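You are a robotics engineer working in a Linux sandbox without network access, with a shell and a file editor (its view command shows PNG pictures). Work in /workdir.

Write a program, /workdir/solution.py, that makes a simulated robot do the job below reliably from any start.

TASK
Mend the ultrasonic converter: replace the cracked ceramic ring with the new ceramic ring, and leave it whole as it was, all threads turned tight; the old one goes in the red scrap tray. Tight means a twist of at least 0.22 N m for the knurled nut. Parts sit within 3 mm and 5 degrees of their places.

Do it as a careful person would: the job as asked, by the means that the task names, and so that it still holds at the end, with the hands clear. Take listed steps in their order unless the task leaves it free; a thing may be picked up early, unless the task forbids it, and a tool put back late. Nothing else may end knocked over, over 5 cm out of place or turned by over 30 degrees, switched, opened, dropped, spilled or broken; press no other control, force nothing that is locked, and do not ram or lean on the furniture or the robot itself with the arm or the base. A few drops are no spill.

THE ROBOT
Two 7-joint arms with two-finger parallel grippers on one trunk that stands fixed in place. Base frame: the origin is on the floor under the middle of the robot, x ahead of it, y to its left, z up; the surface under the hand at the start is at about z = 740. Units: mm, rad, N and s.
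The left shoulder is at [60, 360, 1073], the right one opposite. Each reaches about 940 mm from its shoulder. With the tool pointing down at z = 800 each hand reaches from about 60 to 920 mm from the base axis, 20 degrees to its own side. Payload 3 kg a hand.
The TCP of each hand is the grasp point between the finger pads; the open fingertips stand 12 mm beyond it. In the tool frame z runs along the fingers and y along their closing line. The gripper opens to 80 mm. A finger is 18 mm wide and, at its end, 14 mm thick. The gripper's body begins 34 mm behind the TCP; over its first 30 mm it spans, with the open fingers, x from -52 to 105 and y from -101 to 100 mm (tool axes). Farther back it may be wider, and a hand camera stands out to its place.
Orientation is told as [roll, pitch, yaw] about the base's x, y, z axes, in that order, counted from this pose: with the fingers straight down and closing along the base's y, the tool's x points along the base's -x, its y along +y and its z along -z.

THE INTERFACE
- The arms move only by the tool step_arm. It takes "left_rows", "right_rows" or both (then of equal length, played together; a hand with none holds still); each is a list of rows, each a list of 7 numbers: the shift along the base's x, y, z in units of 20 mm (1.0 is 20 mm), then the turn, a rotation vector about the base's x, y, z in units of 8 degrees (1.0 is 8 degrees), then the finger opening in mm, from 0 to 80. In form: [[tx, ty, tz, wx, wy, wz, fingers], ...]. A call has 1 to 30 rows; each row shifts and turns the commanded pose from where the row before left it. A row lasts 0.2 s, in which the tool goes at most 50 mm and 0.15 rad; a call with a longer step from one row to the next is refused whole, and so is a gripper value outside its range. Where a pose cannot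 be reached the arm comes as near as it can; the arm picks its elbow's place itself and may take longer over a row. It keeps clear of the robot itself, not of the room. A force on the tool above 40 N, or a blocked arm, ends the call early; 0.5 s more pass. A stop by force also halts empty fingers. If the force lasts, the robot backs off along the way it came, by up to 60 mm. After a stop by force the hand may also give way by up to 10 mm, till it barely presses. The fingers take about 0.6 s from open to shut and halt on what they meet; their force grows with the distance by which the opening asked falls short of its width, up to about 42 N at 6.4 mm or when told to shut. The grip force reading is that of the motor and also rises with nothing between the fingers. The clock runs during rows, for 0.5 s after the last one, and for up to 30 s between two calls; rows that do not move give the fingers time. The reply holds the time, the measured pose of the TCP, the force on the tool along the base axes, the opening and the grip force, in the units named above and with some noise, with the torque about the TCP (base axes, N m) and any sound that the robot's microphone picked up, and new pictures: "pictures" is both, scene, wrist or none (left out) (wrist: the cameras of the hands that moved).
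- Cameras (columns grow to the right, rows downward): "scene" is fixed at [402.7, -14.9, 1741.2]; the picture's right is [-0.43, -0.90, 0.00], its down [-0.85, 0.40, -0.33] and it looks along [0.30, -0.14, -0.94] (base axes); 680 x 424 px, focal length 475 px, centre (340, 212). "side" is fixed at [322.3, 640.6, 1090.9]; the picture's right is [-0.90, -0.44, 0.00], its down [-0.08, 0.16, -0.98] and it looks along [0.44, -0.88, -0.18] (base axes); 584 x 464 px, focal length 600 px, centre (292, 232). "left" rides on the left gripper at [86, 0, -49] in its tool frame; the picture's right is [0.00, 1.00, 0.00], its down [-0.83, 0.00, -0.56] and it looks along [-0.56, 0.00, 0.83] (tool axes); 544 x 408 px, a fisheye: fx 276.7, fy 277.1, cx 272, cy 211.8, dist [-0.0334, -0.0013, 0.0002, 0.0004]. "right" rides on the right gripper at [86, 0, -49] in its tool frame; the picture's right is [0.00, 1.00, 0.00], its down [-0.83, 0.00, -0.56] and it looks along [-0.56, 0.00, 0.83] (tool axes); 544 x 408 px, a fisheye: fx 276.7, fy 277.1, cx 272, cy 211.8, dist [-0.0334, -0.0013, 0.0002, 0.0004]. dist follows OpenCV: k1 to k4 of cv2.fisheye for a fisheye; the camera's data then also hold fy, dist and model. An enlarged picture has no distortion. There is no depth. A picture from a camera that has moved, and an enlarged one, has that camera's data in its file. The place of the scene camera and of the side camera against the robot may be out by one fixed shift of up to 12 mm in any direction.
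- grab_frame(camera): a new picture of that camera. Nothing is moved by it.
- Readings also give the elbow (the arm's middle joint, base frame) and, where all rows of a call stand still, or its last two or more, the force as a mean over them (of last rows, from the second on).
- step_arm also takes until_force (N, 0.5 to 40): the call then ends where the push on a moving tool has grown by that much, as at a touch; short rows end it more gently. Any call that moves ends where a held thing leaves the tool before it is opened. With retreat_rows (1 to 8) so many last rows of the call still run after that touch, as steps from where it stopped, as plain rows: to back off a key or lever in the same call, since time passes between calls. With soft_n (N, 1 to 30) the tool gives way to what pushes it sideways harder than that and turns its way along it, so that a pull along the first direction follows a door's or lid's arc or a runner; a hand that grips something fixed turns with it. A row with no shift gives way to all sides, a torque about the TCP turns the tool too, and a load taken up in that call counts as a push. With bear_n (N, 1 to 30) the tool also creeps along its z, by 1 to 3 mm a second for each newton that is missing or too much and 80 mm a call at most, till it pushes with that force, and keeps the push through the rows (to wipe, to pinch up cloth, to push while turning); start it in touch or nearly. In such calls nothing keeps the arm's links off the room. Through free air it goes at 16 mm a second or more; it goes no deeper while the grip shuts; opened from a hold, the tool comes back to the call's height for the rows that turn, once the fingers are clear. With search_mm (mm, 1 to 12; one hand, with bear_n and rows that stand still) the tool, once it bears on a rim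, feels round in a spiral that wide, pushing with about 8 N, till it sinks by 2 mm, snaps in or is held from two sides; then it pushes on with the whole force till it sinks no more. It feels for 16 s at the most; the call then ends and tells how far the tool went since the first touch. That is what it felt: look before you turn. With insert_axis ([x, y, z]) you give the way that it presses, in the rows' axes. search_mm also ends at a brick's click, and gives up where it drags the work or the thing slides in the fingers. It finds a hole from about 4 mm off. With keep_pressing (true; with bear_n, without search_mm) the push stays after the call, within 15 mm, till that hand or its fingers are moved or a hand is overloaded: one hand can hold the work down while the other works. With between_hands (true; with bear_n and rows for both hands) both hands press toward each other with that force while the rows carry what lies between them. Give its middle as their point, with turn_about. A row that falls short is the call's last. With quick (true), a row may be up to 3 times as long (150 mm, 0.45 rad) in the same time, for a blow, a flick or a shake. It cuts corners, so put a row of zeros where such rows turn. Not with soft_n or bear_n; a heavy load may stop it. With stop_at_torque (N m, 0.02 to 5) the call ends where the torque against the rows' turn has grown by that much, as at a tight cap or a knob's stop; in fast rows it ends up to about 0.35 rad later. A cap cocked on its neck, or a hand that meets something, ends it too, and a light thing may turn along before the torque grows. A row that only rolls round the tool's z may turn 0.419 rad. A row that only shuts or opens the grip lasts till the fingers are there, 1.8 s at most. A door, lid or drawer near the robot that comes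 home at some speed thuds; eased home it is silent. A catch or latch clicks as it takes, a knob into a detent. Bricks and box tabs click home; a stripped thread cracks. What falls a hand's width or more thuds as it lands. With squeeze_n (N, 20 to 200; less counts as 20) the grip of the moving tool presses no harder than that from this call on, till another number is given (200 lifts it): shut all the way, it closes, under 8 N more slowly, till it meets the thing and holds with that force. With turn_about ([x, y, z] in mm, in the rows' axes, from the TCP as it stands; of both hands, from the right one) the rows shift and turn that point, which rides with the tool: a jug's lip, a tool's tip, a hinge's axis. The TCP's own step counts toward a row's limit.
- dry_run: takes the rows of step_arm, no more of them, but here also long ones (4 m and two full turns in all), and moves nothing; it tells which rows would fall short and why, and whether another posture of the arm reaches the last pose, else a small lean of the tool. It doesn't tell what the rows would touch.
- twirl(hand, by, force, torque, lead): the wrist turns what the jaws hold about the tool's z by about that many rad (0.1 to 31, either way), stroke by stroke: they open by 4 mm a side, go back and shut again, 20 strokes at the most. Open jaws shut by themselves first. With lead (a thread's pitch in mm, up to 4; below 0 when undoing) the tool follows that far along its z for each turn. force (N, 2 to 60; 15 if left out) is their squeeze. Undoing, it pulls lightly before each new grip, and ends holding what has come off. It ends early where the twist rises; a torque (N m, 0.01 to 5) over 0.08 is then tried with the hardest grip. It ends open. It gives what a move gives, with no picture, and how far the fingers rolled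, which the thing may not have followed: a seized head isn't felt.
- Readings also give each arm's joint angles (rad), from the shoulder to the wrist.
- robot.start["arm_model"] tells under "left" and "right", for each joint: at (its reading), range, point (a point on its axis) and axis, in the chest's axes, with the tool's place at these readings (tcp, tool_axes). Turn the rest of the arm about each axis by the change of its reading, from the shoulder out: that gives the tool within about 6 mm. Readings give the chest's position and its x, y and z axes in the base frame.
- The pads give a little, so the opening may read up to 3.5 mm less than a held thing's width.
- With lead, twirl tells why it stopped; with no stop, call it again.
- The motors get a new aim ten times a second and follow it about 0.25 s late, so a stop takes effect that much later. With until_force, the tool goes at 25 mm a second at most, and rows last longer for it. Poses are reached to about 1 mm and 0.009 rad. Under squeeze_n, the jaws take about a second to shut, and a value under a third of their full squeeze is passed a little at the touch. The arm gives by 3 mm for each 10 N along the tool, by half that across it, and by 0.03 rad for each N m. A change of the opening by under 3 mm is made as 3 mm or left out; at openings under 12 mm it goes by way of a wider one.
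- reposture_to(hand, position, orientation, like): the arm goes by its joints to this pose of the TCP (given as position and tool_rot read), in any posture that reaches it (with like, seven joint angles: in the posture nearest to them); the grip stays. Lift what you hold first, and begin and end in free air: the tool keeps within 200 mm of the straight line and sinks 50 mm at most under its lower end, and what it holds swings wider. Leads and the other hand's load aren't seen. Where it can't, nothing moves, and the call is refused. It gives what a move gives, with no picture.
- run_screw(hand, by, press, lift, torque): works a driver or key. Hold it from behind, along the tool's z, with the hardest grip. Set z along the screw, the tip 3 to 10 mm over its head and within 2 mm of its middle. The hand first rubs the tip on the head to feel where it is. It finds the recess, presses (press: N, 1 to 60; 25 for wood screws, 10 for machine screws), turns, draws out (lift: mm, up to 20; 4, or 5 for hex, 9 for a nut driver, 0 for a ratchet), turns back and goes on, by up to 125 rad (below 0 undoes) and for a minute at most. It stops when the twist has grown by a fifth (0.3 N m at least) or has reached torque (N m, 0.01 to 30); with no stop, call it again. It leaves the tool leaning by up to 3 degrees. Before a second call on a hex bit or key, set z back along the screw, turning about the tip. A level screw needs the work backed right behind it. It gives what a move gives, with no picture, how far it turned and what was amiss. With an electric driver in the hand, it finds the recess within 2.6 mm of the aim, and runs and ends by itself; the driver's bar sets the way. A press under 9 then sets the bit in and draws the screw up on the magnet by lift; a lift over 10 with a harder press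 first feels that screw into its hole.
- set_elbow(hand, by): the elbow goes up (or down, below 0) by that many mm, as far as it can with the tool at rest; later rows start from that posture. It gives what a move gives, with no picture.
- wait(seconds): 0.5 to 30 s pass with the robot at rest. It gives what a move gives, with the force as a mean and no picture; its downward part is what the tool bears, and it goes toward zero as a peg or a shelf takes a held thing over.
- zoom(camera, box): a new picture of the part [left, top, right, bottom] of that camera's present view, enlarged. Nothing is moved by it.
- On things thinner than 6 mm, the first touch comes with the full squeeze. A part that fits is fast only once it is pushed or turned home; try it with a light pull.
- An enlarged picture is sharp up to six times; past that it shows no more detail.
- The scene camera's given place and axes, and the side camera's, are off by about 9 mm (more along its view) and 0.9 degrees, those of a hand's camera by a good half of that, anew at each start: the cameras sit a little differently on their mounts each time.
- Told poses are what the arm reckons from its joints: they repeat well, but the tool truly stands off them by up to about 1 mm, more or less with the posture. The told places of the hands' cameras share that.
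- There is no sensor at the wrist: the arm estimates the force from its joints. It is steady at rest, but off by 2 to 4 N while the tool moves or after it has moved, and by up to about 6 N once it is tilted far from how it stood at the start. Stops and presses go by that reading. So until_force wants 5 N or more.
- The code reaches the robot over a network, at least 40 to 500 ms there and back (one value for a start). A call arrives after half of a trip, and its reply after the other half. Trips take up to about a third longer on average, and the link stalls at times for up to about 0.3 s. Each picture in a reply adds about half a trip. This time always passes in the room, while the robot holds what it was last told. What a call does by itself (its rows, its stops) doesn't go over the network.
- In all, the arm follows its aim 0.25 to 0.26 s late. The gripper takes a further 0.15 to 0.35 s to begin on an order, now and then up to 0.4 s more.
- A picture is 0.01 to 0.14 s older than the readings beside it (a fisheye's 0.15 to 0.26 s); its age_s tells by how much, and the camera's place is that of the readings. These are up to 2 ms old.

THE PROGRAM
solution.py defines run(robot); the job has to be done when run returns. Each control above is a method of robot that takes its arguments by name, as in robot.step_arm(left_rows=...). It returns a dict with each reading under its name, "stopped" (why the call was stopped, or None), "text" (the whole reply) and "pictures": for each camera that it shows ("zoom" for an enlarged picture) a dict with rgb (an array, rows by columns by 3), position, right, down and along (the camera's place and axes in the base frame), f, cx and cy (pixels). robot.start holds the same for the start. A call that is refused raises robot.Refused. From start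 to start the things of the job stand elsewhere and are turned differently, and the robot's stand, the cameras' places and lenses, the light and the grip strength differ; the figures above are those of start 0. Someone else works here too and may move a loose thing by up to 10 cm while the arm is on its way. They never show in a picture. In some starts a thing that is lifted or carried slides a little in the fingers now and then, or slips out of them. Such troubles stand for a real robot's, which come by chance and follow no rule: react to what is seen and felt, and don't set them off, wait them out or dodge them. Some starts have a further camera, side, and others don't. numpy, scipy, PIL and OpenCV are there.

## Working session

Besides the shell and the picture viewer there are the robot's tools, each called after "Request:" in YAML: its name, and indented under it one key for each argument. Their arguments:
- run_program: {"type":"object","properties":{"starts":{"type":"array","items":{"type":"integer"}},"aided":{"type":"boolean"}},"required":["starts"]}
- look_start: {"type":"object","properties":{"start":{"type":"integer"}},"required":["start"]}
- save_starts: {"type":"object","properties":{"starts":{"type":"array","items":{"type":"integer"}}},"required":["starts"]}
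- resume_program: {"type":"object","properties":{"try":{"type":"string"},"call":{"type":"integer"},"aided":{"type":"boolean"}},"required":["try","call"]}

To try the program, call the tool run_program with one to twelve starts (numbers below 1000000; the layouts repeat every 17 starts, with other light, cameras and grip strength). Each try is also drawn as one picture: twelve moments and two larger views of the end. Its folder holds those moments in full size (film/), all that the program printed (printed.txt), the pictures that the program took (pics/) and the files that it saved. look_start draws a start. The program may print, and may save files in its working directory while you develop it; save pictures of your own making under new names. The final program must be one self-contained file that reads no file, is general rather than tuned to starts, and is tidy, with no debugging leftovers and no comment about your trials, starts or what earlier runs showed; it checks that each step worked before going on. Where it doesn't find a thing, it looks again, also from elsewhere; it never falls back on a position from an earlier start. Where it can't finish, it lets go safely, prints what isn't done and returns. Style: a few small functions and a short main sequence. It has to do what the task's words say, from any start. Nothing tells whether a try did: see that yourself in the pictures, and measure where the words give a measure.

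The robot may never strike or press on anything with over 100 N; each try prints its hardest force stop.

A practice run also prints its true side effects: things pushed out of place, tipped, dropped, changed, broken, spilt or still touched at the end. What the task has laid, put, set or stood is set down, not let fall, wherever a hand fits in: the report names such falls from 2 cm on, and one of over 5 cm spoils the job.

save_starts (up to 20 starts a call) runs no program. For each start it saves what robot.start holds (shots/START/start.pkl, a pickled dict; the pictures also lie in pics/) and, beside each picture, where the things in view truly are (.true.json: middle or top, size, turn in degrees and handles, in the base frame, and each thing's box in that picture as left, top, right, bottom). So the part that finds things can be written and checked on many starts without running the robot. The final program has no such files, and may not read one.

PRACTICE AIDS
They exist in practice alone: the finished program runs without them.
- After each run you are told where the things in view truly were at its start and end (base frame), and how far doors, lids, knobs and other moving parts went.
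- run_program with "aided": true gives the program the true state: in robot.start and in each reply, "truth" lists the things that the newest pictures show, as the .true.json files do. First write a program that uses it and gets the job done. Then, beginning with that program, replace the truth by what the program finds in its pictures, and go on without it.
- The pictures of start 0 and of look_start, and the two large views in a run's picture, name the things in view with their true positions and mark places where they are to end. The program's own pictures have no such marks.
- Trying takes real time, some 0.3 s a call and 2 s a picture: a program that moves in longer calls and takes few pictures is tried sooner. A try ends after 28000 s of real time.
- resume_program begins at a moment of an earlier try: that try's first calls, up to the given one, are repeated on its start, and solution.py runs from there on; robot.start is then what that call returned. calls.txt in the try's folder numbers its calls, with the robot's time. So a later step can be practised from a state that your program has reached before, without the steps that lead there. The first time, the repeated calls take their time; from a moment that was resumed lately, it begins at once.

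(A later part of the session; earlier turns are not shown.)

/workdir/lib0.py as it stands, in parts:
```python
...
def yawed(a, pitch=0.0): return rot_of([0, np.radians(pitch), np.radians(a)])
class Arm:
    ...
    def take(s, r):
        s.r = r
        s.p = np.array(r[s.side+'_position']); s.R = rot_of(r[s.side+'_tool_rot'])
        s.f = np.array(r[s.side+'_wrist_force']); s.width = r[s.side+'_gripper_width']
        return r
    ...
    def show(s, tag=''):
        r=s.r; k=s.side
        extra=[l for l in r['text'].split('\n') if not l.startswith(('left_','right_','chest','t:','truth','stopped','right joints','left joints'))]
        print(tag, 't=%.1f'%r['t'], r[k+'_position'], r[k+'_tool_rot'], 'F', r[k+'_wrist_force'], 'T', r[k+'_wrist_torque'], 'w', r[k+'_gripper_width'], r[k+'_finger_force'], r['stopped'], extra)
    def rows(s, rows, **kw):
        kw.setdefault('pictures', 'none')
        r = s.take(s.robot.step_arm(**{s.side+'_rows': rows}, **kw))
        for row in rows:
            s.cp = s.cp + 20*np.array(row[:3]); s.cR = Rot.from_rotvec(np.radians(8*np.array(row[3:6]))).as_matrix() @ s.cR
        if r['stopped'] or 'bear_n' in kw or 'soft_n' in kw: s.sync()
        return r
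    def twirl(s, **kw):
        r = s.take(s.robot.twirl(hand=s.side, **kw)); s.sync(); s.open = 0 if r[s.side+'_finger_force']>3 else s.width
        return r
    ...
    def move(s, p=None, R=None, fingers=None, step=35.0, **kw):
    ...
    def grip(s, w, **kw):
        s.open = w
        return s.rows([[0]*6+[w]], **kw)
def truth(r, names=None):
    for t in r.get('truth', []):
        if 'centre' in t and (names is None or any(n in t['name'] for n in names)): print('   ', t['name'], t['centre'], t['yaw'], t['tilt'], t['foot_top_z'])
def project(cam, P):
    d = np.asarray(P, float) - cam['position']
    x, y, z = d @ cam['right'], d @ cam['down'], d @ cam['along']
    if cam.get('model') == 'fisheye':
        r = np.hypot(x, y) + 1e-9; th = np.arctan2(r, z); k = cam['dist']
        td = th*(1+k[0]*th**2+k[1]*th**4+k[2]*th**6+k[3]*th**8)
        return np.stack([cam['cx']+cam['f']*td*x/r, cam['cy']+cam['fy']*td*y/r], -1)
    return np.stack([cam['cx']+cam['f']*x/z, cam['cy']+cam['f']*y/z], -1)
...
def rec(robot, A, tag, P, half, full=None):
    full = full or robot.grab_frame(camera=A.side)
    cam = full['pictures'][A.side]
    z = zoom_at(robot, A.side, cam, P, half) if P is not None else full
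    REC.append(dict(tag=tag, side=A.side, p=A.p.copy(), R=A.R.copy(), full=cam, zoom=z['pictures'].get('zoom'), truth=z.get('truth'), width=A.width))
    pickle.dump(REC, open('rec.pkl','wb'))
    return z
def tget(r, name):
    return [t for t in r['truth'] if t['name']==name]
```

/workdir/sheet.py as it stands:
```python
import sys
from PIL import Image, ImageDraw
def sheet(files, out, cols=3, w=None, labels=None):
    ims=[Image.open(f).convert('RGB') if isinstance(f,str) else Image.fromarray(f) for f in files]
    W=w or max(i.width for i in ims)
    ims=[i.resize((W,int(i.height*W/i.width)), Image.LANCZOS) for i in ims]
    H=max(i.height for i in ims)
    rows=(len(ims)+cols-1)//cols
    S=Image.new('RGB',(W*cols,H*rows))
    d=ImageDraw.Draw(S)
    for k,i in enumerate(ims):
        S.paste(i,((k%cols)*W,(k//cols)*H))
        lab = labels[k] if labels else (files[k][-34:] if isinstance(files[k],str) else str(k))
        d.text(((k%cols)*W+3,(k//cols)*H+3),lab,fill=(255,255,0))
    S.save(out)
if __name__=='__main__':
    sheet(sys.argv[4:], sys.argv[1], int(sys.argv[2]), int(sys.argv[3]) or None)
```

```bash
cd /workdir; cat > top.py <<'EOF'
from lib0 import *
from sheet import sheet
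xs=np.arange(1100,450,-2.); ys=np.arange(700,-800,-2.)
X,Y=np.meshgrid(xs,ys,indexing='ij')
P=np.stack([X,Y,np.full_like(X,740)],-1)
ims=[];lab=[]
for i in (4,6,7,13):
    s=pickle.load(open(f'shots/{i}/start.pkl','rb'))
    for c in ('right','left'):
        cam=s['pictures'][c]; uv=project(cam,P).astype(np.float32)
        im=cv2.remap(cam['rgb'],uv[...,0],uv[...,1],cv2.INTER_LINEAR)
        for x in range(500,1100,100): cv2.line(im,(0,(1100-x)//2),(8,(1100-x)//2),(255,255,0)); cv2.putText(im,str(x),(9,(1100-x)//2),0,0.35,(255,255,0))
        for y in range(-700,700,100): cv2.line(im,((700-y)//2,315),((700-y)//2,325),(255,255,0)); cv2.putText(im,str(y),((700-y)//2-10,312),0,0.35,(255,255,0))
        ims.append(im); lab.append(f'{i} {c}')
sheet(ims,'v/a.png',2,None,lab)
EOF
python3 top.py
```

```text
(no output)
```

View /workdir/v/a.png

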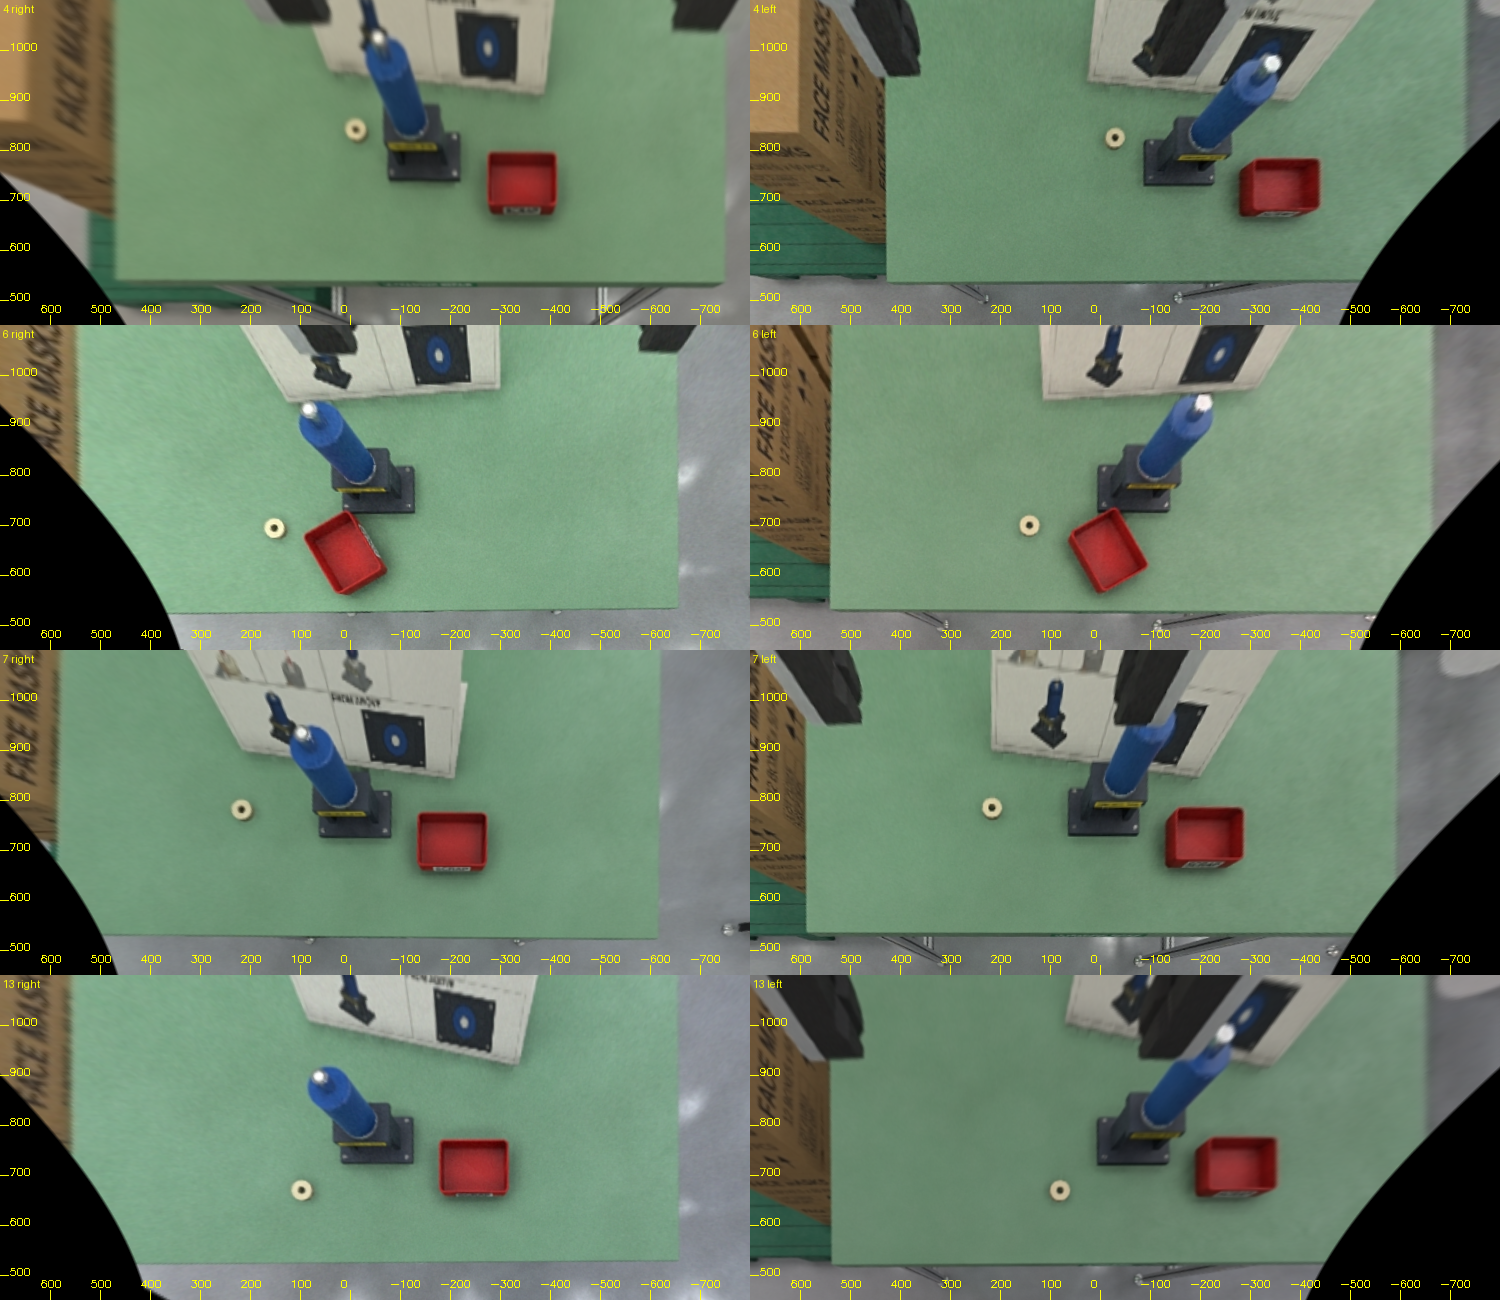

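```bash
cd /workdir; cat >> lib0.py <<'EOF'
_LOG=open('log.txt','w')
_print=print
def print(*a): _print(*a, file=_LOG, flush=True)
EOF
cat > exp.py <<'EOF'
def run(robot):
    R = Arm(robot,'right'); L = Arm(robot,'left')
    C = np.array(tget(robot.start,'converter cover')[0]['centre'][:2])
    HIGH=925
    def near(r, name, xy):
        ts=tget(r,name)
        return min(ts,key=lambda t:np.hypot(*(np.array(t['centre'][:2])-xy))) if ts else None
    def look(A, tag, P, half, name=None):
        A.rows([[0]*6+[A.open]])
        r=rec(robot,A,tag,P,half)
        if name:
            t=near(r,name,P[:2]); print('   LOOK',tag,np.round(P),t and (t['centre'],t['yaw'],t['tilt'])); return t
        return r
    def down(A,xy,z,tag):
        A.move([*xy,z+8], step=25); A.move([*xy,z-6], step=2, until_force=5); A.show('down '+tag)
    def park(A,xy,z,name,high=HIGH,off=0):
        A.move([xy[0]+off,xy[1],high], yawed(0)); down(A,[xy[0]+off,xy[1]],z,name); A.grip(A.width+14); A.move(A.cp+[0,0,45]); look(A,'parked '+name,np.array([*xy,z-8]),50,name); A.move([*A.cp[:2],high])
    def unstack(name,z,w,off=0):
        xy=C+[off,0]
        R.move([*C,915], yawed(0), fingers=w); look(R,'stack '+name,np.array([*C,852]),55,name)
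        R.move([*xy,900]); R.move([*xy,z+5], step=15); R.move([*xy,z], step=1.5, until_force=5); R.show('at '+name)
        R.grip(0); R.show('grip')
        R.move(R.cp+[0,0,10], step=4); r=look(R,'lifted '+name,np.array([*C,845]),70); truth(r,['ceramic','electrode','block'])
        R.rows([[a/20,0,0,0,0,0,0] for a in (1.5,0,-3,0,1.5)]+[[0,a/20,0,0,0,0,0] for a in (1.5,0,-3,0,1.5)]); R.show('wiggled')
        r=look(R,'wiggled '+name,np.array([*C,845]),70); truth(r,['ceramic','electrode','block'])
        R.move([*xy,HIGH], step=8); look(R,'held '+name,np.array([*C,HIGH-8]),65,name)
    def fetch(A,name,xy,z,w,off=0,high=HIGH):
        for k in range(3):
            A.move([*xy,high], yawed(0), fingers=w); A.move([*xy,z+50]); t=look(A,'table '+name,np.array([*xy,z-8]),50,name)
            n=np.array(t['centre'][:2])+[-off/8,0]
            moved=np.hypot(*(n-xy))>6; xy=n
            if not moved: break
        A.move([xy[0]+off,xy[1],z+6], step=15); A.move([xy[0]+off,xy[1],z], step=2, until_force=5); A.grip(0); A.show('grip '+name)
        A.move([*A.cp[:2],high], step=20)
    def restack(name,z,off=0,high=HIGH):
        xy=C+[off,0]
        R.move([*xy,high], yawed(0)); t=look(R,'held '+name,np.array([*C,high-8]),65,name)
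        R.move([*xy,902], step=10); R.move([*xy,z-(0 if z==846 else 4)], step=4, until_force=6); R.show('seat '+name)
        R.grip(R.width+10); R.move([*xy,915], step=15); look(R,'stack '+name,np.array([*C,852]),55,name)
    S={n:np.array([610,C[1]-120-80*k]) for k,n in enumerate(['nut','block','ring','el'])}; S['cover']=np.array([770,C[1]-400])
    ring=np.array(tget(robot.start,'ceramic ring')[0]['centre'][:2])
    if np.hypot(*(ring-[60,-360]))>790 and np.hypot(*(ring-[60,360]))<790:
        fetch(L,'ceramic ring',ring,754,60); ring=np.array([600,160.]); park(L,ring,754,'ceramic ring')
    L.move([480,380,1100])
    R.move([*C,990], fingers=45); R.move([*C,930]); look(R,'cover',np.array([*C,880]),95)
    R.grip(0); R.move([*C,924]); R.move([*C,912], step=1.5, until_force=5); R.show('touch knob'); R.move([*C,925]); R.grip(45)
    R.move([*C,903.5], step=10); R.grip(0); R.move([*C,925], step=2); R.show('pop'); R.move([*C,985], step=15); look(R,'held cover',R.p-[0,0,30],110)
    park(R,S['cover'],831.5,'converter cover',985)
    R.move([*C,985]); R.move([*C,915], fingers=45); look(R,'stack knurled nut',np.array([*C,862]),55)
    R.move([*C,879], step=15); R.twirl(by=-3.0, force=60, torque=1.0, lead=-1.5); R.show('twirl')
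    for k in range(6):
        R.twirl(by=-20, force=20, lead=-1.5); R.show('twirl')
        if R.r['right_finger_force']>3: break
    R.grip(0); R.move([*R.cp[:2], HIGH], step=5)
    y=np.degrees(R.r['right_tool_rot'][2]); y=y+360 if y<-100 else y
    R.move(R=yawed(y/2)); R.move([*C,HIGH],yawed(0)); look(R,'held knurled nut',R.p-[0,0,8],60,'knurled nut')
    park(R,S['nut'],756,'knurled nut')
    unstack('steel back block',864,52); park(R,S['block'],758,'steel back block')
    unstack('ceramic ring',853,52); park(R,S['ring'],755,'ceramic ring')
    unstack('copper electrode',853,30,-24); park(R,S['el'],757,'copper electrode',off=-24)
    unstack('cracked ceramic ring',844,52)
    T=np.array(tget(R.take(R.robot.step_arm(right_rows=[[0]*7],pictures='wrist')),'red scrap tray')[0]['top'][:2])
    park(R,T,761,'cracked ceramic ring')
    R.move([*C,HIGH]); R.move([*C,915]); look(R,'stud',np.array([*C,852]),55); R.move([*C,HIGH])
    fetch(R,'ceramic ring',ring,756,60); restack('ceramic ring',846)
    fetch(R,'copper electrode',S['el'],757,30,-24); restack('copper electrode',853,-24)
    fetch(R,'ceramic ring',S['ring'],755,55); restack('ceramic ring',853)
    fetch(R,'steel back block',S['block'],758,55); restack('steel back block',864)
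    fetch(R,'knurled nut',S['nut'],756,48)
    R.move([*C,HIGH]); look(R,'held knurled nut',R.p-[0,0,8],60,'knurled nut')
    R.move([*C,900], step=10); R.move([*C,880], step=1.5, until_force=5); R.show('nut on')
    for k in range(4):
        R.twirl(by=31, force=20, lead=1.5, torque=0.35); R.show('twirl'); print(R.r['stopped'])
        if R.r['stopped']: break
    R.move([*R.cp[:2],HIGH], step=10); y=np.degrees(R.r['right_tool_rot'][2]); y=y+360 if y<-100 else y
    R.move(R=yawed(y/2)); R.move([*C,915],yawed(0)); truth(look(R,'stack knurled nut',np.array([*C,862]),55))
    R.move([*C,985]); fetch(R,'converter cover',S['cover'],831.5,45,high=985)
    R.move([*C,985]); look(R,'held cover',R.p-[0,0,30],110,'converter cover')
    R.move([*C,915], step=4, until_force=6); R.show('cover low')
    R.move([*C,895], step=1, until_force=30); R.show('cover push')
    R.grip(45); R.move([*C,930]); truth(look(R,'cover',np.array([*C,880]),95))
    R.move([*C,990]); R.move([550,-350,1050])
EOF
cat lib0.py exp.py > solution.py
```

```text
(no output)
```

Request:
run_program:
  starts: [0,1,2,3,5,6,7,8,9,11,13,14]
  aided: true

```text
start 0: the program crashed; ended at 329 s after 131 calls; force stops 0; side effects: conv tag is still touched; picture: runs/013_start0/film.png
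truly, at the start (base frame, mm): ceramic ring middle [671.0, 67.0, 744.0], turned -70.0 degrees; converter cover middle [770.0, -60.0, 859.0], turned -90.0 degrees; red scrap tray top [710.0, -250.0, 744.0], turned -90.0 degrees
truly, at the end (base frame, mm): ceramic ring middle [671.0, 67.0, 744.0], turned -70.0 degrees; copper electrode middle [767.0, -60.0, 916.0], turned 179.0 degrees; ceramic ring middle [611.0, -339.0, 744.0], turned -90.0 degrees; steel back block middle [610.0, -261.0, 749.0], turned -90.0 degrees; knurled nut middle [610.0, -178.0, 747.0], turned 85.0 degrees; converter cover middle [771.0, -459.0, 787.0], turned -90.0 degrees; cracked ceramic ring middle [770.0, -61.0, 832.0], turned -91.0 degrees; red scrap tray top [710.0, -250.0, 744.0], turned -90.0 degrees; scrap tray middle [710.0, -250.0, 755.0], turned -90.0 degrees; leaflet middle [1066.0, -151.0, 873.0], turned -87.0 degrees
Traceback (most recent call last):
  File "solution.py", line 138, in run
    unstack('copper electrode',853,30,-24); park(R,S['el'],757,'copper electrode',off=-24)
    ~~~~~~~^^^^^^^^^^^^^^^^^^^^^^^^^^^^^^^
  File "solution.py", line 104, in unstack
    R.move([*xy,HIGH], step=8); look(R,'held '+name,np.array([*C,HIGH-8]),65,name)
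                                ~~~~^^^^^^^^^^^^^^^^^^^^^^^^^^^^^^^^^^^^^^^^^^^^^^
  File "solution.py", line 88, in look
    r=rec(robot,A,tag,P,half)
  File "solution.py", line 70, in rec
    z = zoom_at(robot, A.side, cam, P, half) if P is not None else full
        ~~~~~~~^^^^^^^^^^^^^^^^^^^^^^^^^^^^^
  File "solution.py", line 64, in zoom_at
    return robot.zoom(camera=name, box=[int(u-a), int(v-half), int(u+a), int(v+half)])
           ~~~~~~~~~~^^^^^^^^^^^^^^^^^^^^^^^^^^^^^^^^^^^^^^^^^^^^^^^^^^^^^^^^^^^^^^^^^
Refused: 417 is not a number from 0 to 408

start 1: the program crashed; ended at 583 s after 151 calls; force stops 4, the hardest at 64 N; side effects: none; picture: runs/013_start1/film.png
truly, at the start (base frame, mm): ceramic ring middle [776.0, 141.0, 744.0], turned 171.0 degrees; converter cover middle [770.0, -60.0, 859.0], turned -90.0 degrees; red scrap tray top [710.0, -250.0, 744.0], turned -90.0 degrees; scrap tray middle [710.0, -250.0, 755.0], turned -90.0 degrees
truly, at the end (base frame, mm): ceramic ring middle [600.0, 160.0, 744.0], turned 171.0 degrees; converter cover middle [770.0, -60.0, 859.0], turned -106.0 degrees; red scrap tray top [710.0, -250.0, 744.0], turned -90.0 degrees; scrap tray middle [710.0, -250.0, 755.0], turned -90.0 degrees; leaflet middle [1091.0, -28.0, 873.0], turned -93.0 degrees
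Traceback (most recent call last):
  File "solution.py", line 138, in run
    unstack('copper electrode',853,30,-24); park(R,S['el'],757,'copper electrode',off=-24)
    ~~~~~~~^^^^^^^^^^^^^^^^^^^^^^^^^^^^^^^
  File "solution.py", line 104, in unstack
    R.move([*xy,HIGH], step=8); look(R,'held '+name,np.array([*C,HIGH-8]),65,name)
                                ~~~~^^^^^^^^^^^^^^^^^^^^^^^^^^^^^^^^^^^^^^^^^^^^^^
  File "solution.py", line 88, in look
    r=rec(robot,A,tag,P,half)
  File "solution.py", line 70, in rec
    z = zoom_at(robot, A.side, cam, P, half) if P is not None else full
        ~~~~~~~^^^^^^^^^^^^^^^^^^^^^^^^^^^^^
  File "solution.py", line 64, in zoom_at
    return robot.zoom(camera=name, box=[int(u-a), int(v-half), int(u+a), int(v+half)])
           ~~~~~~~~~~^^^^^^^^^^^^^^^^^^^^^^^^^^^^^^^^^^^^^^^^^^^^^^^^^^^^^^^^^^^^^^^^^
Refused: 415 is not a number from 0 to 408

start 2: the program crashed; ended at 417 s after 149 calls; force stops 0; side effects: conv tag is still touched; picture: runs/013_start2/film.png
truly, at the start (base frame, mm): ceramic ring middle [739.0, 90.0, 744.0], turned 44.0 degrees; converter cover middle [770.0, -60.0, 859.0], turned -90.0 degrees; red scrap tray top [710.0, -250.0, 744.0], turned -90.0 degrees
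truly, at the end (base frame, mm): ceramic ring middle [600.0, 160.0, 744.0], turned 44.0 degrees; copper electrode middle [767.0, -60.0, 916.0], turned -176.0 degrees; ceramic ring middle [610.0, -341.0, 744.0], turned -90.0 degrees; steel back block middle [610.0, -261.0, 749.0], turned -90.0 degrees; knurled nut middle [611.0, -181.0, 747.0], turned -75.0 degrees; converter cover middle [769.0, -461.0, 787.0], turned -90.0 degrees; cracked ceramic ring middle [769.0, -60.0, 832.0], turned -89.0 degrees; red scrap tray top [710.0, -250.0, 744.0], turned -90.0 degrees; leaflet middle [982.0, -120.0, 873.0], turned -102.0 degrees; scrap tray middle [710.0, -250.0, 755.0], turned -90.0 degrees
Traceback (most recent call last):
  File "solution.py", line 138, in run
    unstack('copper electrode',853,30,-24); park(R,S['el'],757,'copper electrode',off=-24)
    ~~~~~~~^^^^^^^^^^^^^^^^^^^^^^^^^^^^^^^
  File "solution.py", line 104, in unstack
    R.move([*xy,HIGH], step=8); look(R,'held '+name,np.array([*C,HIGH-8]),65,name)
                                ~~~~^^^^^^^^^^^^^^^^^^^^^^^^^^^^^^^^^^^^^^^^^^^^^^
  File "solution.py", line 88, in look
    r=rec(robot,A,tag,P,half)
  File "solution.py", line 70, in rec
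    z = zoom_at(robot, A.side, cam, P, half) if P is not None else full
        ~~~~~~~^^^^^^^^^^^^^^^^^^^^^^^^^^^^^
  File "solution.py", line 64, in zoom_at
    return robot.zoom(camera=name, box=[int(u-a), int(v-half), int(u+a), int(v+half)])
           ~~~~~~~~~~^^^^^^^^^^^^^^^^^^^^^^^^^^^^^^^^^^^^^^^^^^^^^^^^^^^^^^^^^^^^^^^^^
Refused: 416 is not a number from 0 to 408

start 3: the program crashed; ended at 357 s after 149 calls; force stops 0; side effects: conv tag is still touched; picture: runs/013_start3/film.png
truly, at the start (base frame, mm): ceramic ring middle [669.0, 180.0, 744.0], turned -176.0 degrees; converter cover middle [770.0, -10.0, 859.0], turned -90.0 degrees; red scrap tray top [710.0, -200.0, 744.0], turned -90.0 degrees; scrap tray middle [710.0, -200.0, 755.0], turned -90.0 degrees
truly, at the end (base frame, mm): ceramic ring middle [601.0, 160.0, 744.0], turned -176.0 degrees; copper electrode middle [767.0, -11.0, 917.0], turned 180.0 degrees; ceramic ring middle [610.0, -289.0, 744.0], turned -90.0 degrees; steel back block middle [610.0, -212.0, 749.0], turned -89.0 degrees; knurled nut middle [609.0, -129.0, 747.0], turned -92.0 degrees; converter cover middle [770.0, -409.0, 787.0], turned -90.0 degrees; cracked ceramic ring middle [770.0, -11.0, 832.0], turned -90.0 degrees; red scrap tray top [710.0, -200.0, 744.0], turned -90.0 degrees; scrap tray middle [710.0, -200.0, 755.0], turned -90.0 degrees; leaflet middle [1070.0, -126.0, 873.0], turned -89.0 degrees
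Traceback (most recent call last):
  File "solution.py", line 138, in run
    unstack('copper electrode',853,30,-24); park(R,S['el'],757,'copper electrode',off=-24)
    ~~~~~~~^^^^^^^^^^^^^^^^^^^^^^^^^^^^^^^
  File "solution.py", line 104, in unstack
    R.move([*xy,HIGH], step=8); look(R,'held '+name,np.array([*C,HIGH-8]),65,name)
                                ~~~~^^^^^^^^^^^^^^^^^^^^^^^^^^^^^^^^^^^^^^^^^^^^^^
  File "solution.py", line 88, in look
    r=rec(robot,A,tag,P,half)
  File "solution.py", line 70, in rec
    z = zoom_at(robot, A.side, cam, P, half) if P is not None else full
        ~~~~~~~^^^^^^^^^^^^^^^^^^^^^^^^^^^^^
  File "solution.py", line 64, in zoom_at
    return robot.zoom(camera=name, box=[int(u-a), int(v-half), int(u+a), int(v+half)])
           ~~~~~~~~~~^^^^^^^^^^^^^^^^^^^^^^^^^^^^^^^^^^^^^^^^^^^^^^^^^^^^^^^^^^^^^^^^^
Refused: 415 is not a number from 0 to 408

start 5: the program crashed; ended at 379 s after 149 calls; force stops 0; side effects: none; picture: runs/013_start5/film.png
truly, at the start (base frame, mm): ceramic ring middle [741.0, 93.0, 744.0], turned -89.0 degrees; converter cover middle [770.0, -60.0, 859.0], turned -90.0 degrees; red scrap tray top [710.0, -250.0, 744.0], turned -90.0 degrees
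truly, at the end (base frame, mm): ceramic ring middle [600.0, 161.0, 744.0], turned -89.0 degrees; copper electrode middle [607.0, -340.0, 749.0], turned -180.0 degrees; ceramic ring middle [610.0, -340.0, 746.0], turned -90.0 degrees; steel back block middle [611.0, -260.0, 749.0], turned -90.0 degrees; knurled nut middle [611.0, -180.0, 747.0], turned -75.0 degrees; converter cover middle [770.0, -460.0, 787.0], turned -90.0 degrees; cracked ceramic ring middle [770.0, -61.0, 832.0], turned -90.0 degrees; red scrap tray top [710.0, -250.0, 744.0], turned -90.0 degrees; leaflet middle [952.0, -142.0, 873.0], turned -84.0 degrees; scrap tray middle [710.0, -250.0, 755.0], turned -90.0 degrees
Traceback (most recent call last):
  File "solution.py", line 138, in run
    unstack('copper electrode',853,30,-24); park(R,S['el'],757,'copper electrode',off=-24)
    ~~~~~~~^^^^^^^^^^^^^^^^^^^^^^^^^^^^^^^
  File "solution.py", line 104, in unstack
    R.move([*xy,HIGH], step=8); look(R,'held '+name,np.array([*C,HIGH-8]),65,name)
                                ~~~~^^^^^^^^^^^^^^^^^^^^^^^^^^^^^^^^^^^^^^^^^^^^^^
  File "solution.py", line 88, in look
    r=rec(robot,A,tag,P,half)
  File "solution.py", line 70, in rec
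    z = zoom_at(robot, A.side, cam, P, half) if P is not None else full
        ~~~~~~~^^^^^^^^^^^^^^^^^^^^^^^^^^^^^
  File "solution.py", line 64, in zoom_at
    return robot.zoom(camera=name, box=[int(u-a), int(v-half), int(u+a), int(v+half)])
           ~~~~~~~~~~^^^^^^^^^^^^^^^^^^^^^^^^^^^^^^^^^^^^^^^^^^^^^^^^^^^^^^^^^^^^^^^^^
Refused: 416 is not a number from 0 to 408

start 6: the program crashed; ended at 361 s after 149 calls; force stops 0; side effects: conv tag is still touched; picture: runs/013_start6/film.png
truly, at the start (base frame, mm): ceramic ring middle [696.0, 144.0, 744.0], turned -123.0 degrees; converter cover middle [770.0, -60.0, 859.0], turned -90.0 degrees; red scrap tray top [640.0, -3.0, 744.0], turned 30.0 degrees
truly, at the end (base frame, mm): ceramic ring middle [600.0, 160.0, 744.0], turned -123.0 degrees; copper electrode middle [767.0, -60.0, 917.0], turned -179.0 degrees; ceramic ring middle [611.0, -339.0, 744.0], turned -90.0 degrees; steel back block middle [610.0, -261.0, 749.0], turned -90.0 degrees; knurled nut middle [610.0, -181.0, 747.0], turned 86.0 degrees; converter cover middle [770.0, -460.0, 787.0], turned -90.0 degrees; cracked ceramic ring middle [771.0, -60.0, 832.0], turned -90.0 degrees; red scrap tray top [640.0, -3.0, 744.0], turned 30.0 degrees; scrap tray middle [640.0, -3.0, 755.0], turned 30.0 degrees; leaflet middle [1053.0, -88.0, 873.0], turned -87.0 degrees
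Traceback (most recent call last):
  File "solution.py", line 138, in run
    unstack('copper electrode',853,30,-24); park(R,S['el'],757,'copper electrode',off=-24)
    ~~~~~~~^^^^^^^^^^^^^^^^^^^^^^^^^^^^^^^
  File "solution.py", line 104, in unstack
    R.move([*xy,HIGH], step=8); look(R,'held '+name,np.array([*C,HIGH-8]),65,name)
                                ~~~~^^^^^^^^^^^^^^^^^^^^^^^^^^^^^^^^^^^^^^^^^^^^^^
  File "solution.py", line 88, in look
    r=rec(robot,A,tag,P,half)
  File "solution.py", line 70, in rec
    z = zoom_at(robot, A.side, cam, P, half) if P is not None else full
        ~~~~~~~^^^^^^^^^^^^^^^^^^^^^^^^^^^^^
  File "solution.py", line 64, in zoom_at
    return robot.zoom(camera=name, box=[int(u-a), int(v-half), int(u+a), int(v+half)])
           ~~~~~~~~~~^^^^^^^^^^^^^^^^^^^^^^^^^^^^^^^^^^^^^^^^^^^^^^^^^^^^^^^^^^^^^^^^^
Refused: 415 is not a number from 0 to 408

start 7: the program crashed; ended at 356 s after 149 calls; force stops 0; side effects: conv tag is still touched; picture: runs/013_start7/film.png
truly, at the start (base frame, mm): ceramic ring middle [777.0, 212.0, 744.0], turned 102.0 degrees; converter cover middle [770.0, -10.0, 859.0], turned -90.0 degrees; red scrap tray top [710.0, -200.0, 744.0], turned -90.0 degrees; scrap tray middle [710.0, -200.0, 755.0], turned -90.0 degrees
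truly, at the end (base frame, mm): ceramic ring middle [600.0, 160.0, 744.0], turned 102.0 degrees; copper electrode middle [767.0, -10.0, 917.0], turned 178.0 degrees; ceramic ring middle [610.0, -290.0, 744.0], turned -90.0 degrees; steel back block middle [611.0, -210.0, 749.0], turned -94.0 degrees; knurled nut middle [607.0, -88.0, 747.0], turned -64.0 degrees; converter cover middle [771.0, -409.0, 787.0], turned -90.0 degrees; cracked ceramic ring middle [770.0, -11.0, 832.0], turned -91.0 degrees; red scrap tray top [710.0, -200.0, 744.0], turned -90.0 degrees; leaflet middle [964.0, -7.0, 873.0], turned -97.0 degrees; scrap tray middle [710.0, -200.0, 755.0], turned -90.0 degrees
Traceback (most recent call last):
  File "solution.py", line 138, in run
    unstack('copper electrode',853,30,-24); park(R,S['el'],757,'copper electrode',off=-24)
    ~~~~~~~^^^^^^^^^^^^^^^^^^^^^^^^^^^^^^^
  File "solution.py", line 104, in unstack
    R.move([*xy,HIGH], step=8); look(R,'held '+name,np.array([*C,HIGH-8]),65,name)
                                ~~~~^^^^^^^^^^^^^^^^^^^^^^^^^^^^^^^^^^^^^^^^^^^^^^
  File "solution.py", line 88, in look
    r=rec(robot,A,tag,P,half)
  File "solution.py", line 70, in rec
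    z = zoom_at(robot, A.side, cam, P, half) if P is not None else full
        ~~~~~~~^^^^^^^^^^^^^^^^^^^^^^^^^^^^^
  File "solution.py", line 64, in zoom_at
    return robot.zoom(camera=name, box=[int(u-a), int(v-half), int(u+a), int(v+half)])
           ~~~~~~~~~~^^^^^^^^^^^^^^^^^^^^^^^^^^^^^^^^^^^^^^^^^^^^^^^^^^^^^^^^^^^^^^^^^
Refused: 417 is not a number from 0 to 408

start 8: the program crashed; ended at 546 s after 152 calls; force stops 0; side effects: none; picture: runs/013_start8/film.png
truly, at the start (base frame, mm): ceramic ring middle [766.0, 77.0, 744.0], turned 59.0 degrees; converter cover middle [770.0, -60.0, 859.0], turned -90.0 degrees; red scrap tray top [710.0, -250.0, 744.0], turned -90.0 degrees; scrap tray middle [710.0, -250.0, 755.0], turned -90.0 degrees
truly, at the end (base frame, mm): ceramic ring middle [766.0, 77.0, 744.0], turned 59.0 degrees; copper electrode middle [607.0, -340.0, 749.0], turned -180.0 degrees; ceramic ring middle [610.0, -340.0, 746.0], turned -90.0 degrees; steel back block middle [611.0, -262.0, 749.0], turned -90.0 degrees; knurled nut middle [612.0, -180.0, 747.0], turned 122.0 degrees; converter cover middle [770.0, -460.0, 787.0], turned -90.0 degrees; cracked ceramic ring middle [770.0, -61.0, 832.0], turned -89.0 degrees; red scrap tray top [710.0, -250.0, 744.0], turned -90.0 degrees; scrap tray middle [710.0, -250.0, 755.0], turned -90.0 degrees; leaflet middle [1065.0, 76.0, 873.0], turned -94.0 degrees
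Traceback (most recent call last):
  File "solution.py", line 138, in run
    unstack('copper electrode',853,30,-24); park(R,S['el'],757,'copper electrode',off=-24)
    ~~~~~~~^^^^^^^^^^^^^^^^^^^^^^^^^^^^^^^
  File "solution.py", line 104, in unstack
    R.move([*xy,HIGH], step=8); look(R,'held '+name,np.array([*C,HIGH-8]),65,name)
                                ~~~~^^^^^^^^^^^^^^^^^^^^^^^^^^^^^^^^^^^^^^^^^^^^^^
  File "solution.py", line 88, in look
    r=rec(robot,A,tag,P,half)
  File "solution.py", line 70, in rec
    z = zoom_at(robot, A.side, cam, P, half) if P is not None else full
        ~~~~~~~^^^^^^^^^^^^^^^^^^^^^^^^^^^^^
  File "solution.py", line 64, in zoom_at
    return robot.zoom(camera=name, box=[int(u-a), int(v-half), int(u+a), int(v+half)])
           ~~~~~~~~~~^^^^^^^^^^^^^^^^^^^^^^^^^^^^^^^^^^^^^^^^^^^^^^^^^^^^^^^^^^^^^^^^^
Refused: 415 is not a number from 0 to 408

start 9: the program crashed; ended at 351 s after 149 calls; force stops 0; side effects: conv tag is still touched; picture: runs/013_start9/film.png
truly, at the start (base frame, mm): ceramic ring middle [651.0, 210.0, 744.0], turned -149.0 degrees; converter cover middle [770.0, -10.0, 859.0], turned -90.0 degrees; red scrap tray top [710.0, -200.0, 744.0], turned -90.0 degrees; scrap tray middle [710.0, -200.0, 755.0], turned -90.0 degrees
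truly, at the end (base frame, mm): ceramic ring middle [601.0, 159.0, 744.0], turned -149.0 degrees; copper electrode middle [767.0, -10.0, 916.0], turned -179.0 degrees; ceramic ring middle [610.0, -290.0, 744.0], turned -90.0 degrees; steel back block middle [610.0, -210.0, 749.0], turned -90.0 degrees; knurled nut middle [611.0, -131.0, 747.0], turned 88.0 degrees; converter cover middle [770.0, -410.0, 787.0], turned -90.0 degrees; cracked ceramic ring middle [770.0, -10.0, 832.0], turned -89.0 degrees; red scrap tray top [710.0, -200.0, 744.0], turned -90.0 degrees; leaflet middle [981.0, 51.0, 873.0], turned -102.0 degrees; scrap tray middle [710.0, -200.0, 755.0], turned -90.0 degrees
Traceback (most recent call last):
  File "solution.py", line 138, in run
    unstack('copper electrode',853,30,-24); park(R,S['el'],757,'copper electrode',off=-24)
    ~~~~~~~^^^^^^^^^^^^^^^^^^^^^^^^^^^^^^^
  File "solution.py", line 104, in unstack
    R.move([*xy,HIGH], step=8); look(R,'held '+name,np.array([*C,HIGH-8]),65,name)
                                ~~~~^^^^^^^^^^^^^^^^^^^^^^^^^^^^^^^^^^^^^^^^^^^^^^
  File "solution.py", line 88, in look
    r=rec(robot,A,tag,P,half)
  File "solution.py", line 70, in rec
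    z = zoom_at(robot, A.side, cam, P, half) if P is not None else full
        ~~~~~~~^^^^^^^^^^^^^^^^^^^^^^^^^^^^^
  File "solution.py", line 64, in zoom_at
    return robot.zoom(camera=name, box=[int(u-a), int(v-half), int(u+a), int(v+half)])
           ~~~~~~~~~~^^^^^^^^^^^^^^^^^^^^^^^^^^^^^^^^^^^^^^^^^^^^^^^^^^^^^^^^^^^^^^^^^
Refused: 416 is not a number from 0 to 408

start 11: the program crashed; ended at 555 s after 152 calls; force stops 4, the hardest at 58 N; side effects: none; picture: runs/013_start11/film.png
truly, at the start (base frame, mm): ceramic ring middle [772.0, 114.0, 744.0], turned -171.0 degrees; converter cover middle [770.0, -60.0, 859.0], turned -90.0 degrees; red scrap tray top [710.0, -250.0, 744.0], turned -90.0 degrees; scrap tray middle [710.0, -250.0, 755.0], turned -90.0 degrees
truly, at the end (base frame, mm): ceramic ring middle [600.0, 160.0, 744.0], turned -170.0 degrees; converter cover middle [770.0, -60.0, 859.0], turned -155.0 degrees; red scrap tray top [710.0, -250.0, 744.0], turned -90.0 degrees; leaflet middle [963.0, -134.0, 873.0], turned -91.0 degrees; scrap tray middle [710.0, -250.0, 755.0], turned -90.0 degrees
Traceback (most recent call last):
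  File "solution.py", line 138, in run
    unstack('copper electrode',853,30,-24); park(R,S['el'],757,'copper electrode',off=-24)
    ~~~~~~~^^^^^^^^^^^^^^^^^^^^^^^^^^^^^^^
  File "solution.py", line 104, in unstack
    R.move([*xy,HIGH], step=8); look(R,'held '+name,np.array([*C,HIGH-8]),65,name)
                                ~~~~^^^^^^^^^^^^^^^^^^^^^^^^^^^^^^^^^^^^^^^^^^^^^^
  File "solution.py", line 88, in look
    r=rec(robot,A,tag,P,half)
  File "solution.py", line 70, in rec
    z = zoom_at(robot, A.side, cam, P, half) if P is not None else full
        ~~~~~~~^^^^^^^^^^^^^^^^^^^^^^^^^^^^^
  File "solution.py", line 64, in zoom_at
    return robot.zoom(camera=name, box=[int(u-a), int(v-half), int(u+a), int(v+half)])
           ~~~~~~~~~~^^^^^^^^^^^^^^^^^^^^^^^^^^^^^^^^^^^^^^^^^^^^^^^^^^^^^^^^^^^^^^^^^
Refused: 414 is not a number from 0 to 408

start 13: the program crashed; ended at 390 s after 131 calls; force stops 0; side effects: none; picture: runs/013_start13/film.png
truly, at the start (base frame, mm): ceramic ring middle [672.0, 85.0, 744.0], turned 81.0 degrees; converter cover middle [770.0, -60.0, 859.0], turned -90.0 degrees; red scrap tray top [710.0, -250.0, 744.0], turned -90.0 degrees; scrap tray middle [710.0, -250.0, 755.0], turned -90.0 degrees
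truly, at the end (base frame, mm): ceramic ring middle [672.0, 85.0, 744.0], turned 81.0 degrees; copper electrode middle [608.0, -340.0, 749.0], turned -180.0 degrees; ceramic ring middle [610.0, -340.0, 746.0], turned -90.0 degrees; steel back block middle [610.0, -259.0, 749.0], turned -90.0 degrees; knurled nut middle [610.0, -180.0, 747.0], turned -96.0 degrees; converter cover middle [770.0, -459.0, 787.0], turned -90.0 degrees; cracked ceramic ring middle [769.0, -60.0, 832.0], turned -91.0 degrees; red scrap tray top [710.0, -250.0, 744.0], turned -90.0 degrees; scrap tray middle [710.0, -250.0, 755.0], turned -90.0 degrees; leaflet middle [1055.0, -152.0, 873.0], turned -102.0 degrees
Traceback (most recent call last):
  File "solution.py", line 138, in run
    unstack('copper electrode',853,30,-24); park(R,S['el'],757,'copper electrode',off=-24)
    ~~~~~~~^^^^^^^^^^^^^^^^^^^^^^^^^^^^^^^
  File "solution.py", line 104, in unstack
    R.move([*xy,HIGH], step=8); look(R,'held '+name,np.array([*C,HIGH-8]),65,name)
                                ~~~~^^^^^^^^^^^^^^^^^^^^^^^^^^^^^^^^^^^^^^^^^^^^^^
  File "solution.py", line 88, in look
    r=rec(robot,A,tag,P,half)
  File "solution.py", line 70, in rec
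    z = zoom_at(robot, A.side, cam, P, half) if P is not None else full
        ~~~~~~~^^^^^^^^^^^^^^^^^^^^^^^^^^^^^
  File "solution.py", line 64, in zoom_at
    return robot.zoom(camera=name, box=[int(u-a), int(v-half), int(u+a), int(v+half)])
           ~~~~~~~~~~^^^^^^^^^^^^^^^^^^^^^^^^^^^^^^^^^^^^^^^^^^^^^^^^^^^^^^^^^^^^^^^^^
Refused: 415 is not a number from 0 to 408

start 14: the program crashed; ended at 327 s after 131 calls; force stops 0; side effects: none; picture: runs/013_start14/film.png
truly, at the start (base frame, mm): ceramic ring middle [645.0, 116.0, 744.0], turned -77.0 degrees; converter cover middle [770.0, -60.0, 859.0], turned -90.0 degrees; red scrap tray top [710.0, -250.0, 744.0], turned -90.0 degrees; scrap tray middle [710.0, -250.0, 755.0], turned -90.0 degrees
truly, at the end (base frame, mm): ceramic ring middle [645.0, 116.0, 744.0], turned -77.0 degrees; copper electrode middle [646.0, -282.0, 763.0], turned 179.0 degrees; ceramic ring middle [611.0, -340.0, 744.0], turned -90.0 degrees; steel back block middle [609.0, -260.0, 749.0], turned -90.0 degrees; knurled nut middle [609.0, -179.0, 747.0], turned 87.0 degrees; converter cover middle [770.0, -460.0, 787.0], turned -90.0 degrees; cracked ceramic ring middle [770.0, -61.0, 832.0], turned -89.0 degrees; red scrap tray top [713.0, -250.0, 744.0], turned -90.0 degrees; scrap tray middle [713.0, -250.0, 755.0], turned -90.0 degrees; leaflet middle [1038.0, -132.0, 873.0], turned -74.0 degrees
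Traceback (most recent call last):
  File "solution.py", line 138, in run
    unstack('copper electrode',853,30,-24); park(R,S['el'],757,'copper electrode',off=-24)
    ~~~~~~~^^^^^^^^^^^^^^^^^^^^^^^^^^^^^^^
  File "solution.py", line 104, in unstack
    R.move([*xy,HIGH], step=8); look(R,'held '+name,np.array([*C,HIGH-8]),65,name)
                                ~~~~^^^^^^^^^^^^^^^^^^^^^^^^^^^^^^^^^^^^^^^^^^^^^^
  File "solution.py", line 88, in look
    r=rec(robot,A,tag,P,half)
  File "solution.py", line 70, in rec
    z = zoom_at(robot, A.side, cam, P, half) if P is not None else full
        ~~~~~~~^^^^^^^^^^^^^^^^^^^^^^^^^^^^^
  File "solution.py", line 64, in zoom_at
    return robot.zoom(camera=name, box=[int(u-a), int(v-half), int(u+a), int(v+half)])
           ~~~~~~~~~~^^^^^^^^^^^^^^^^^^^^^^^^^^^^^^^^^^^^^^^^^^^^^^^^^^^^^^^^^^^^^^^^^
Refused: 416 is not a number from 0 to 408
```

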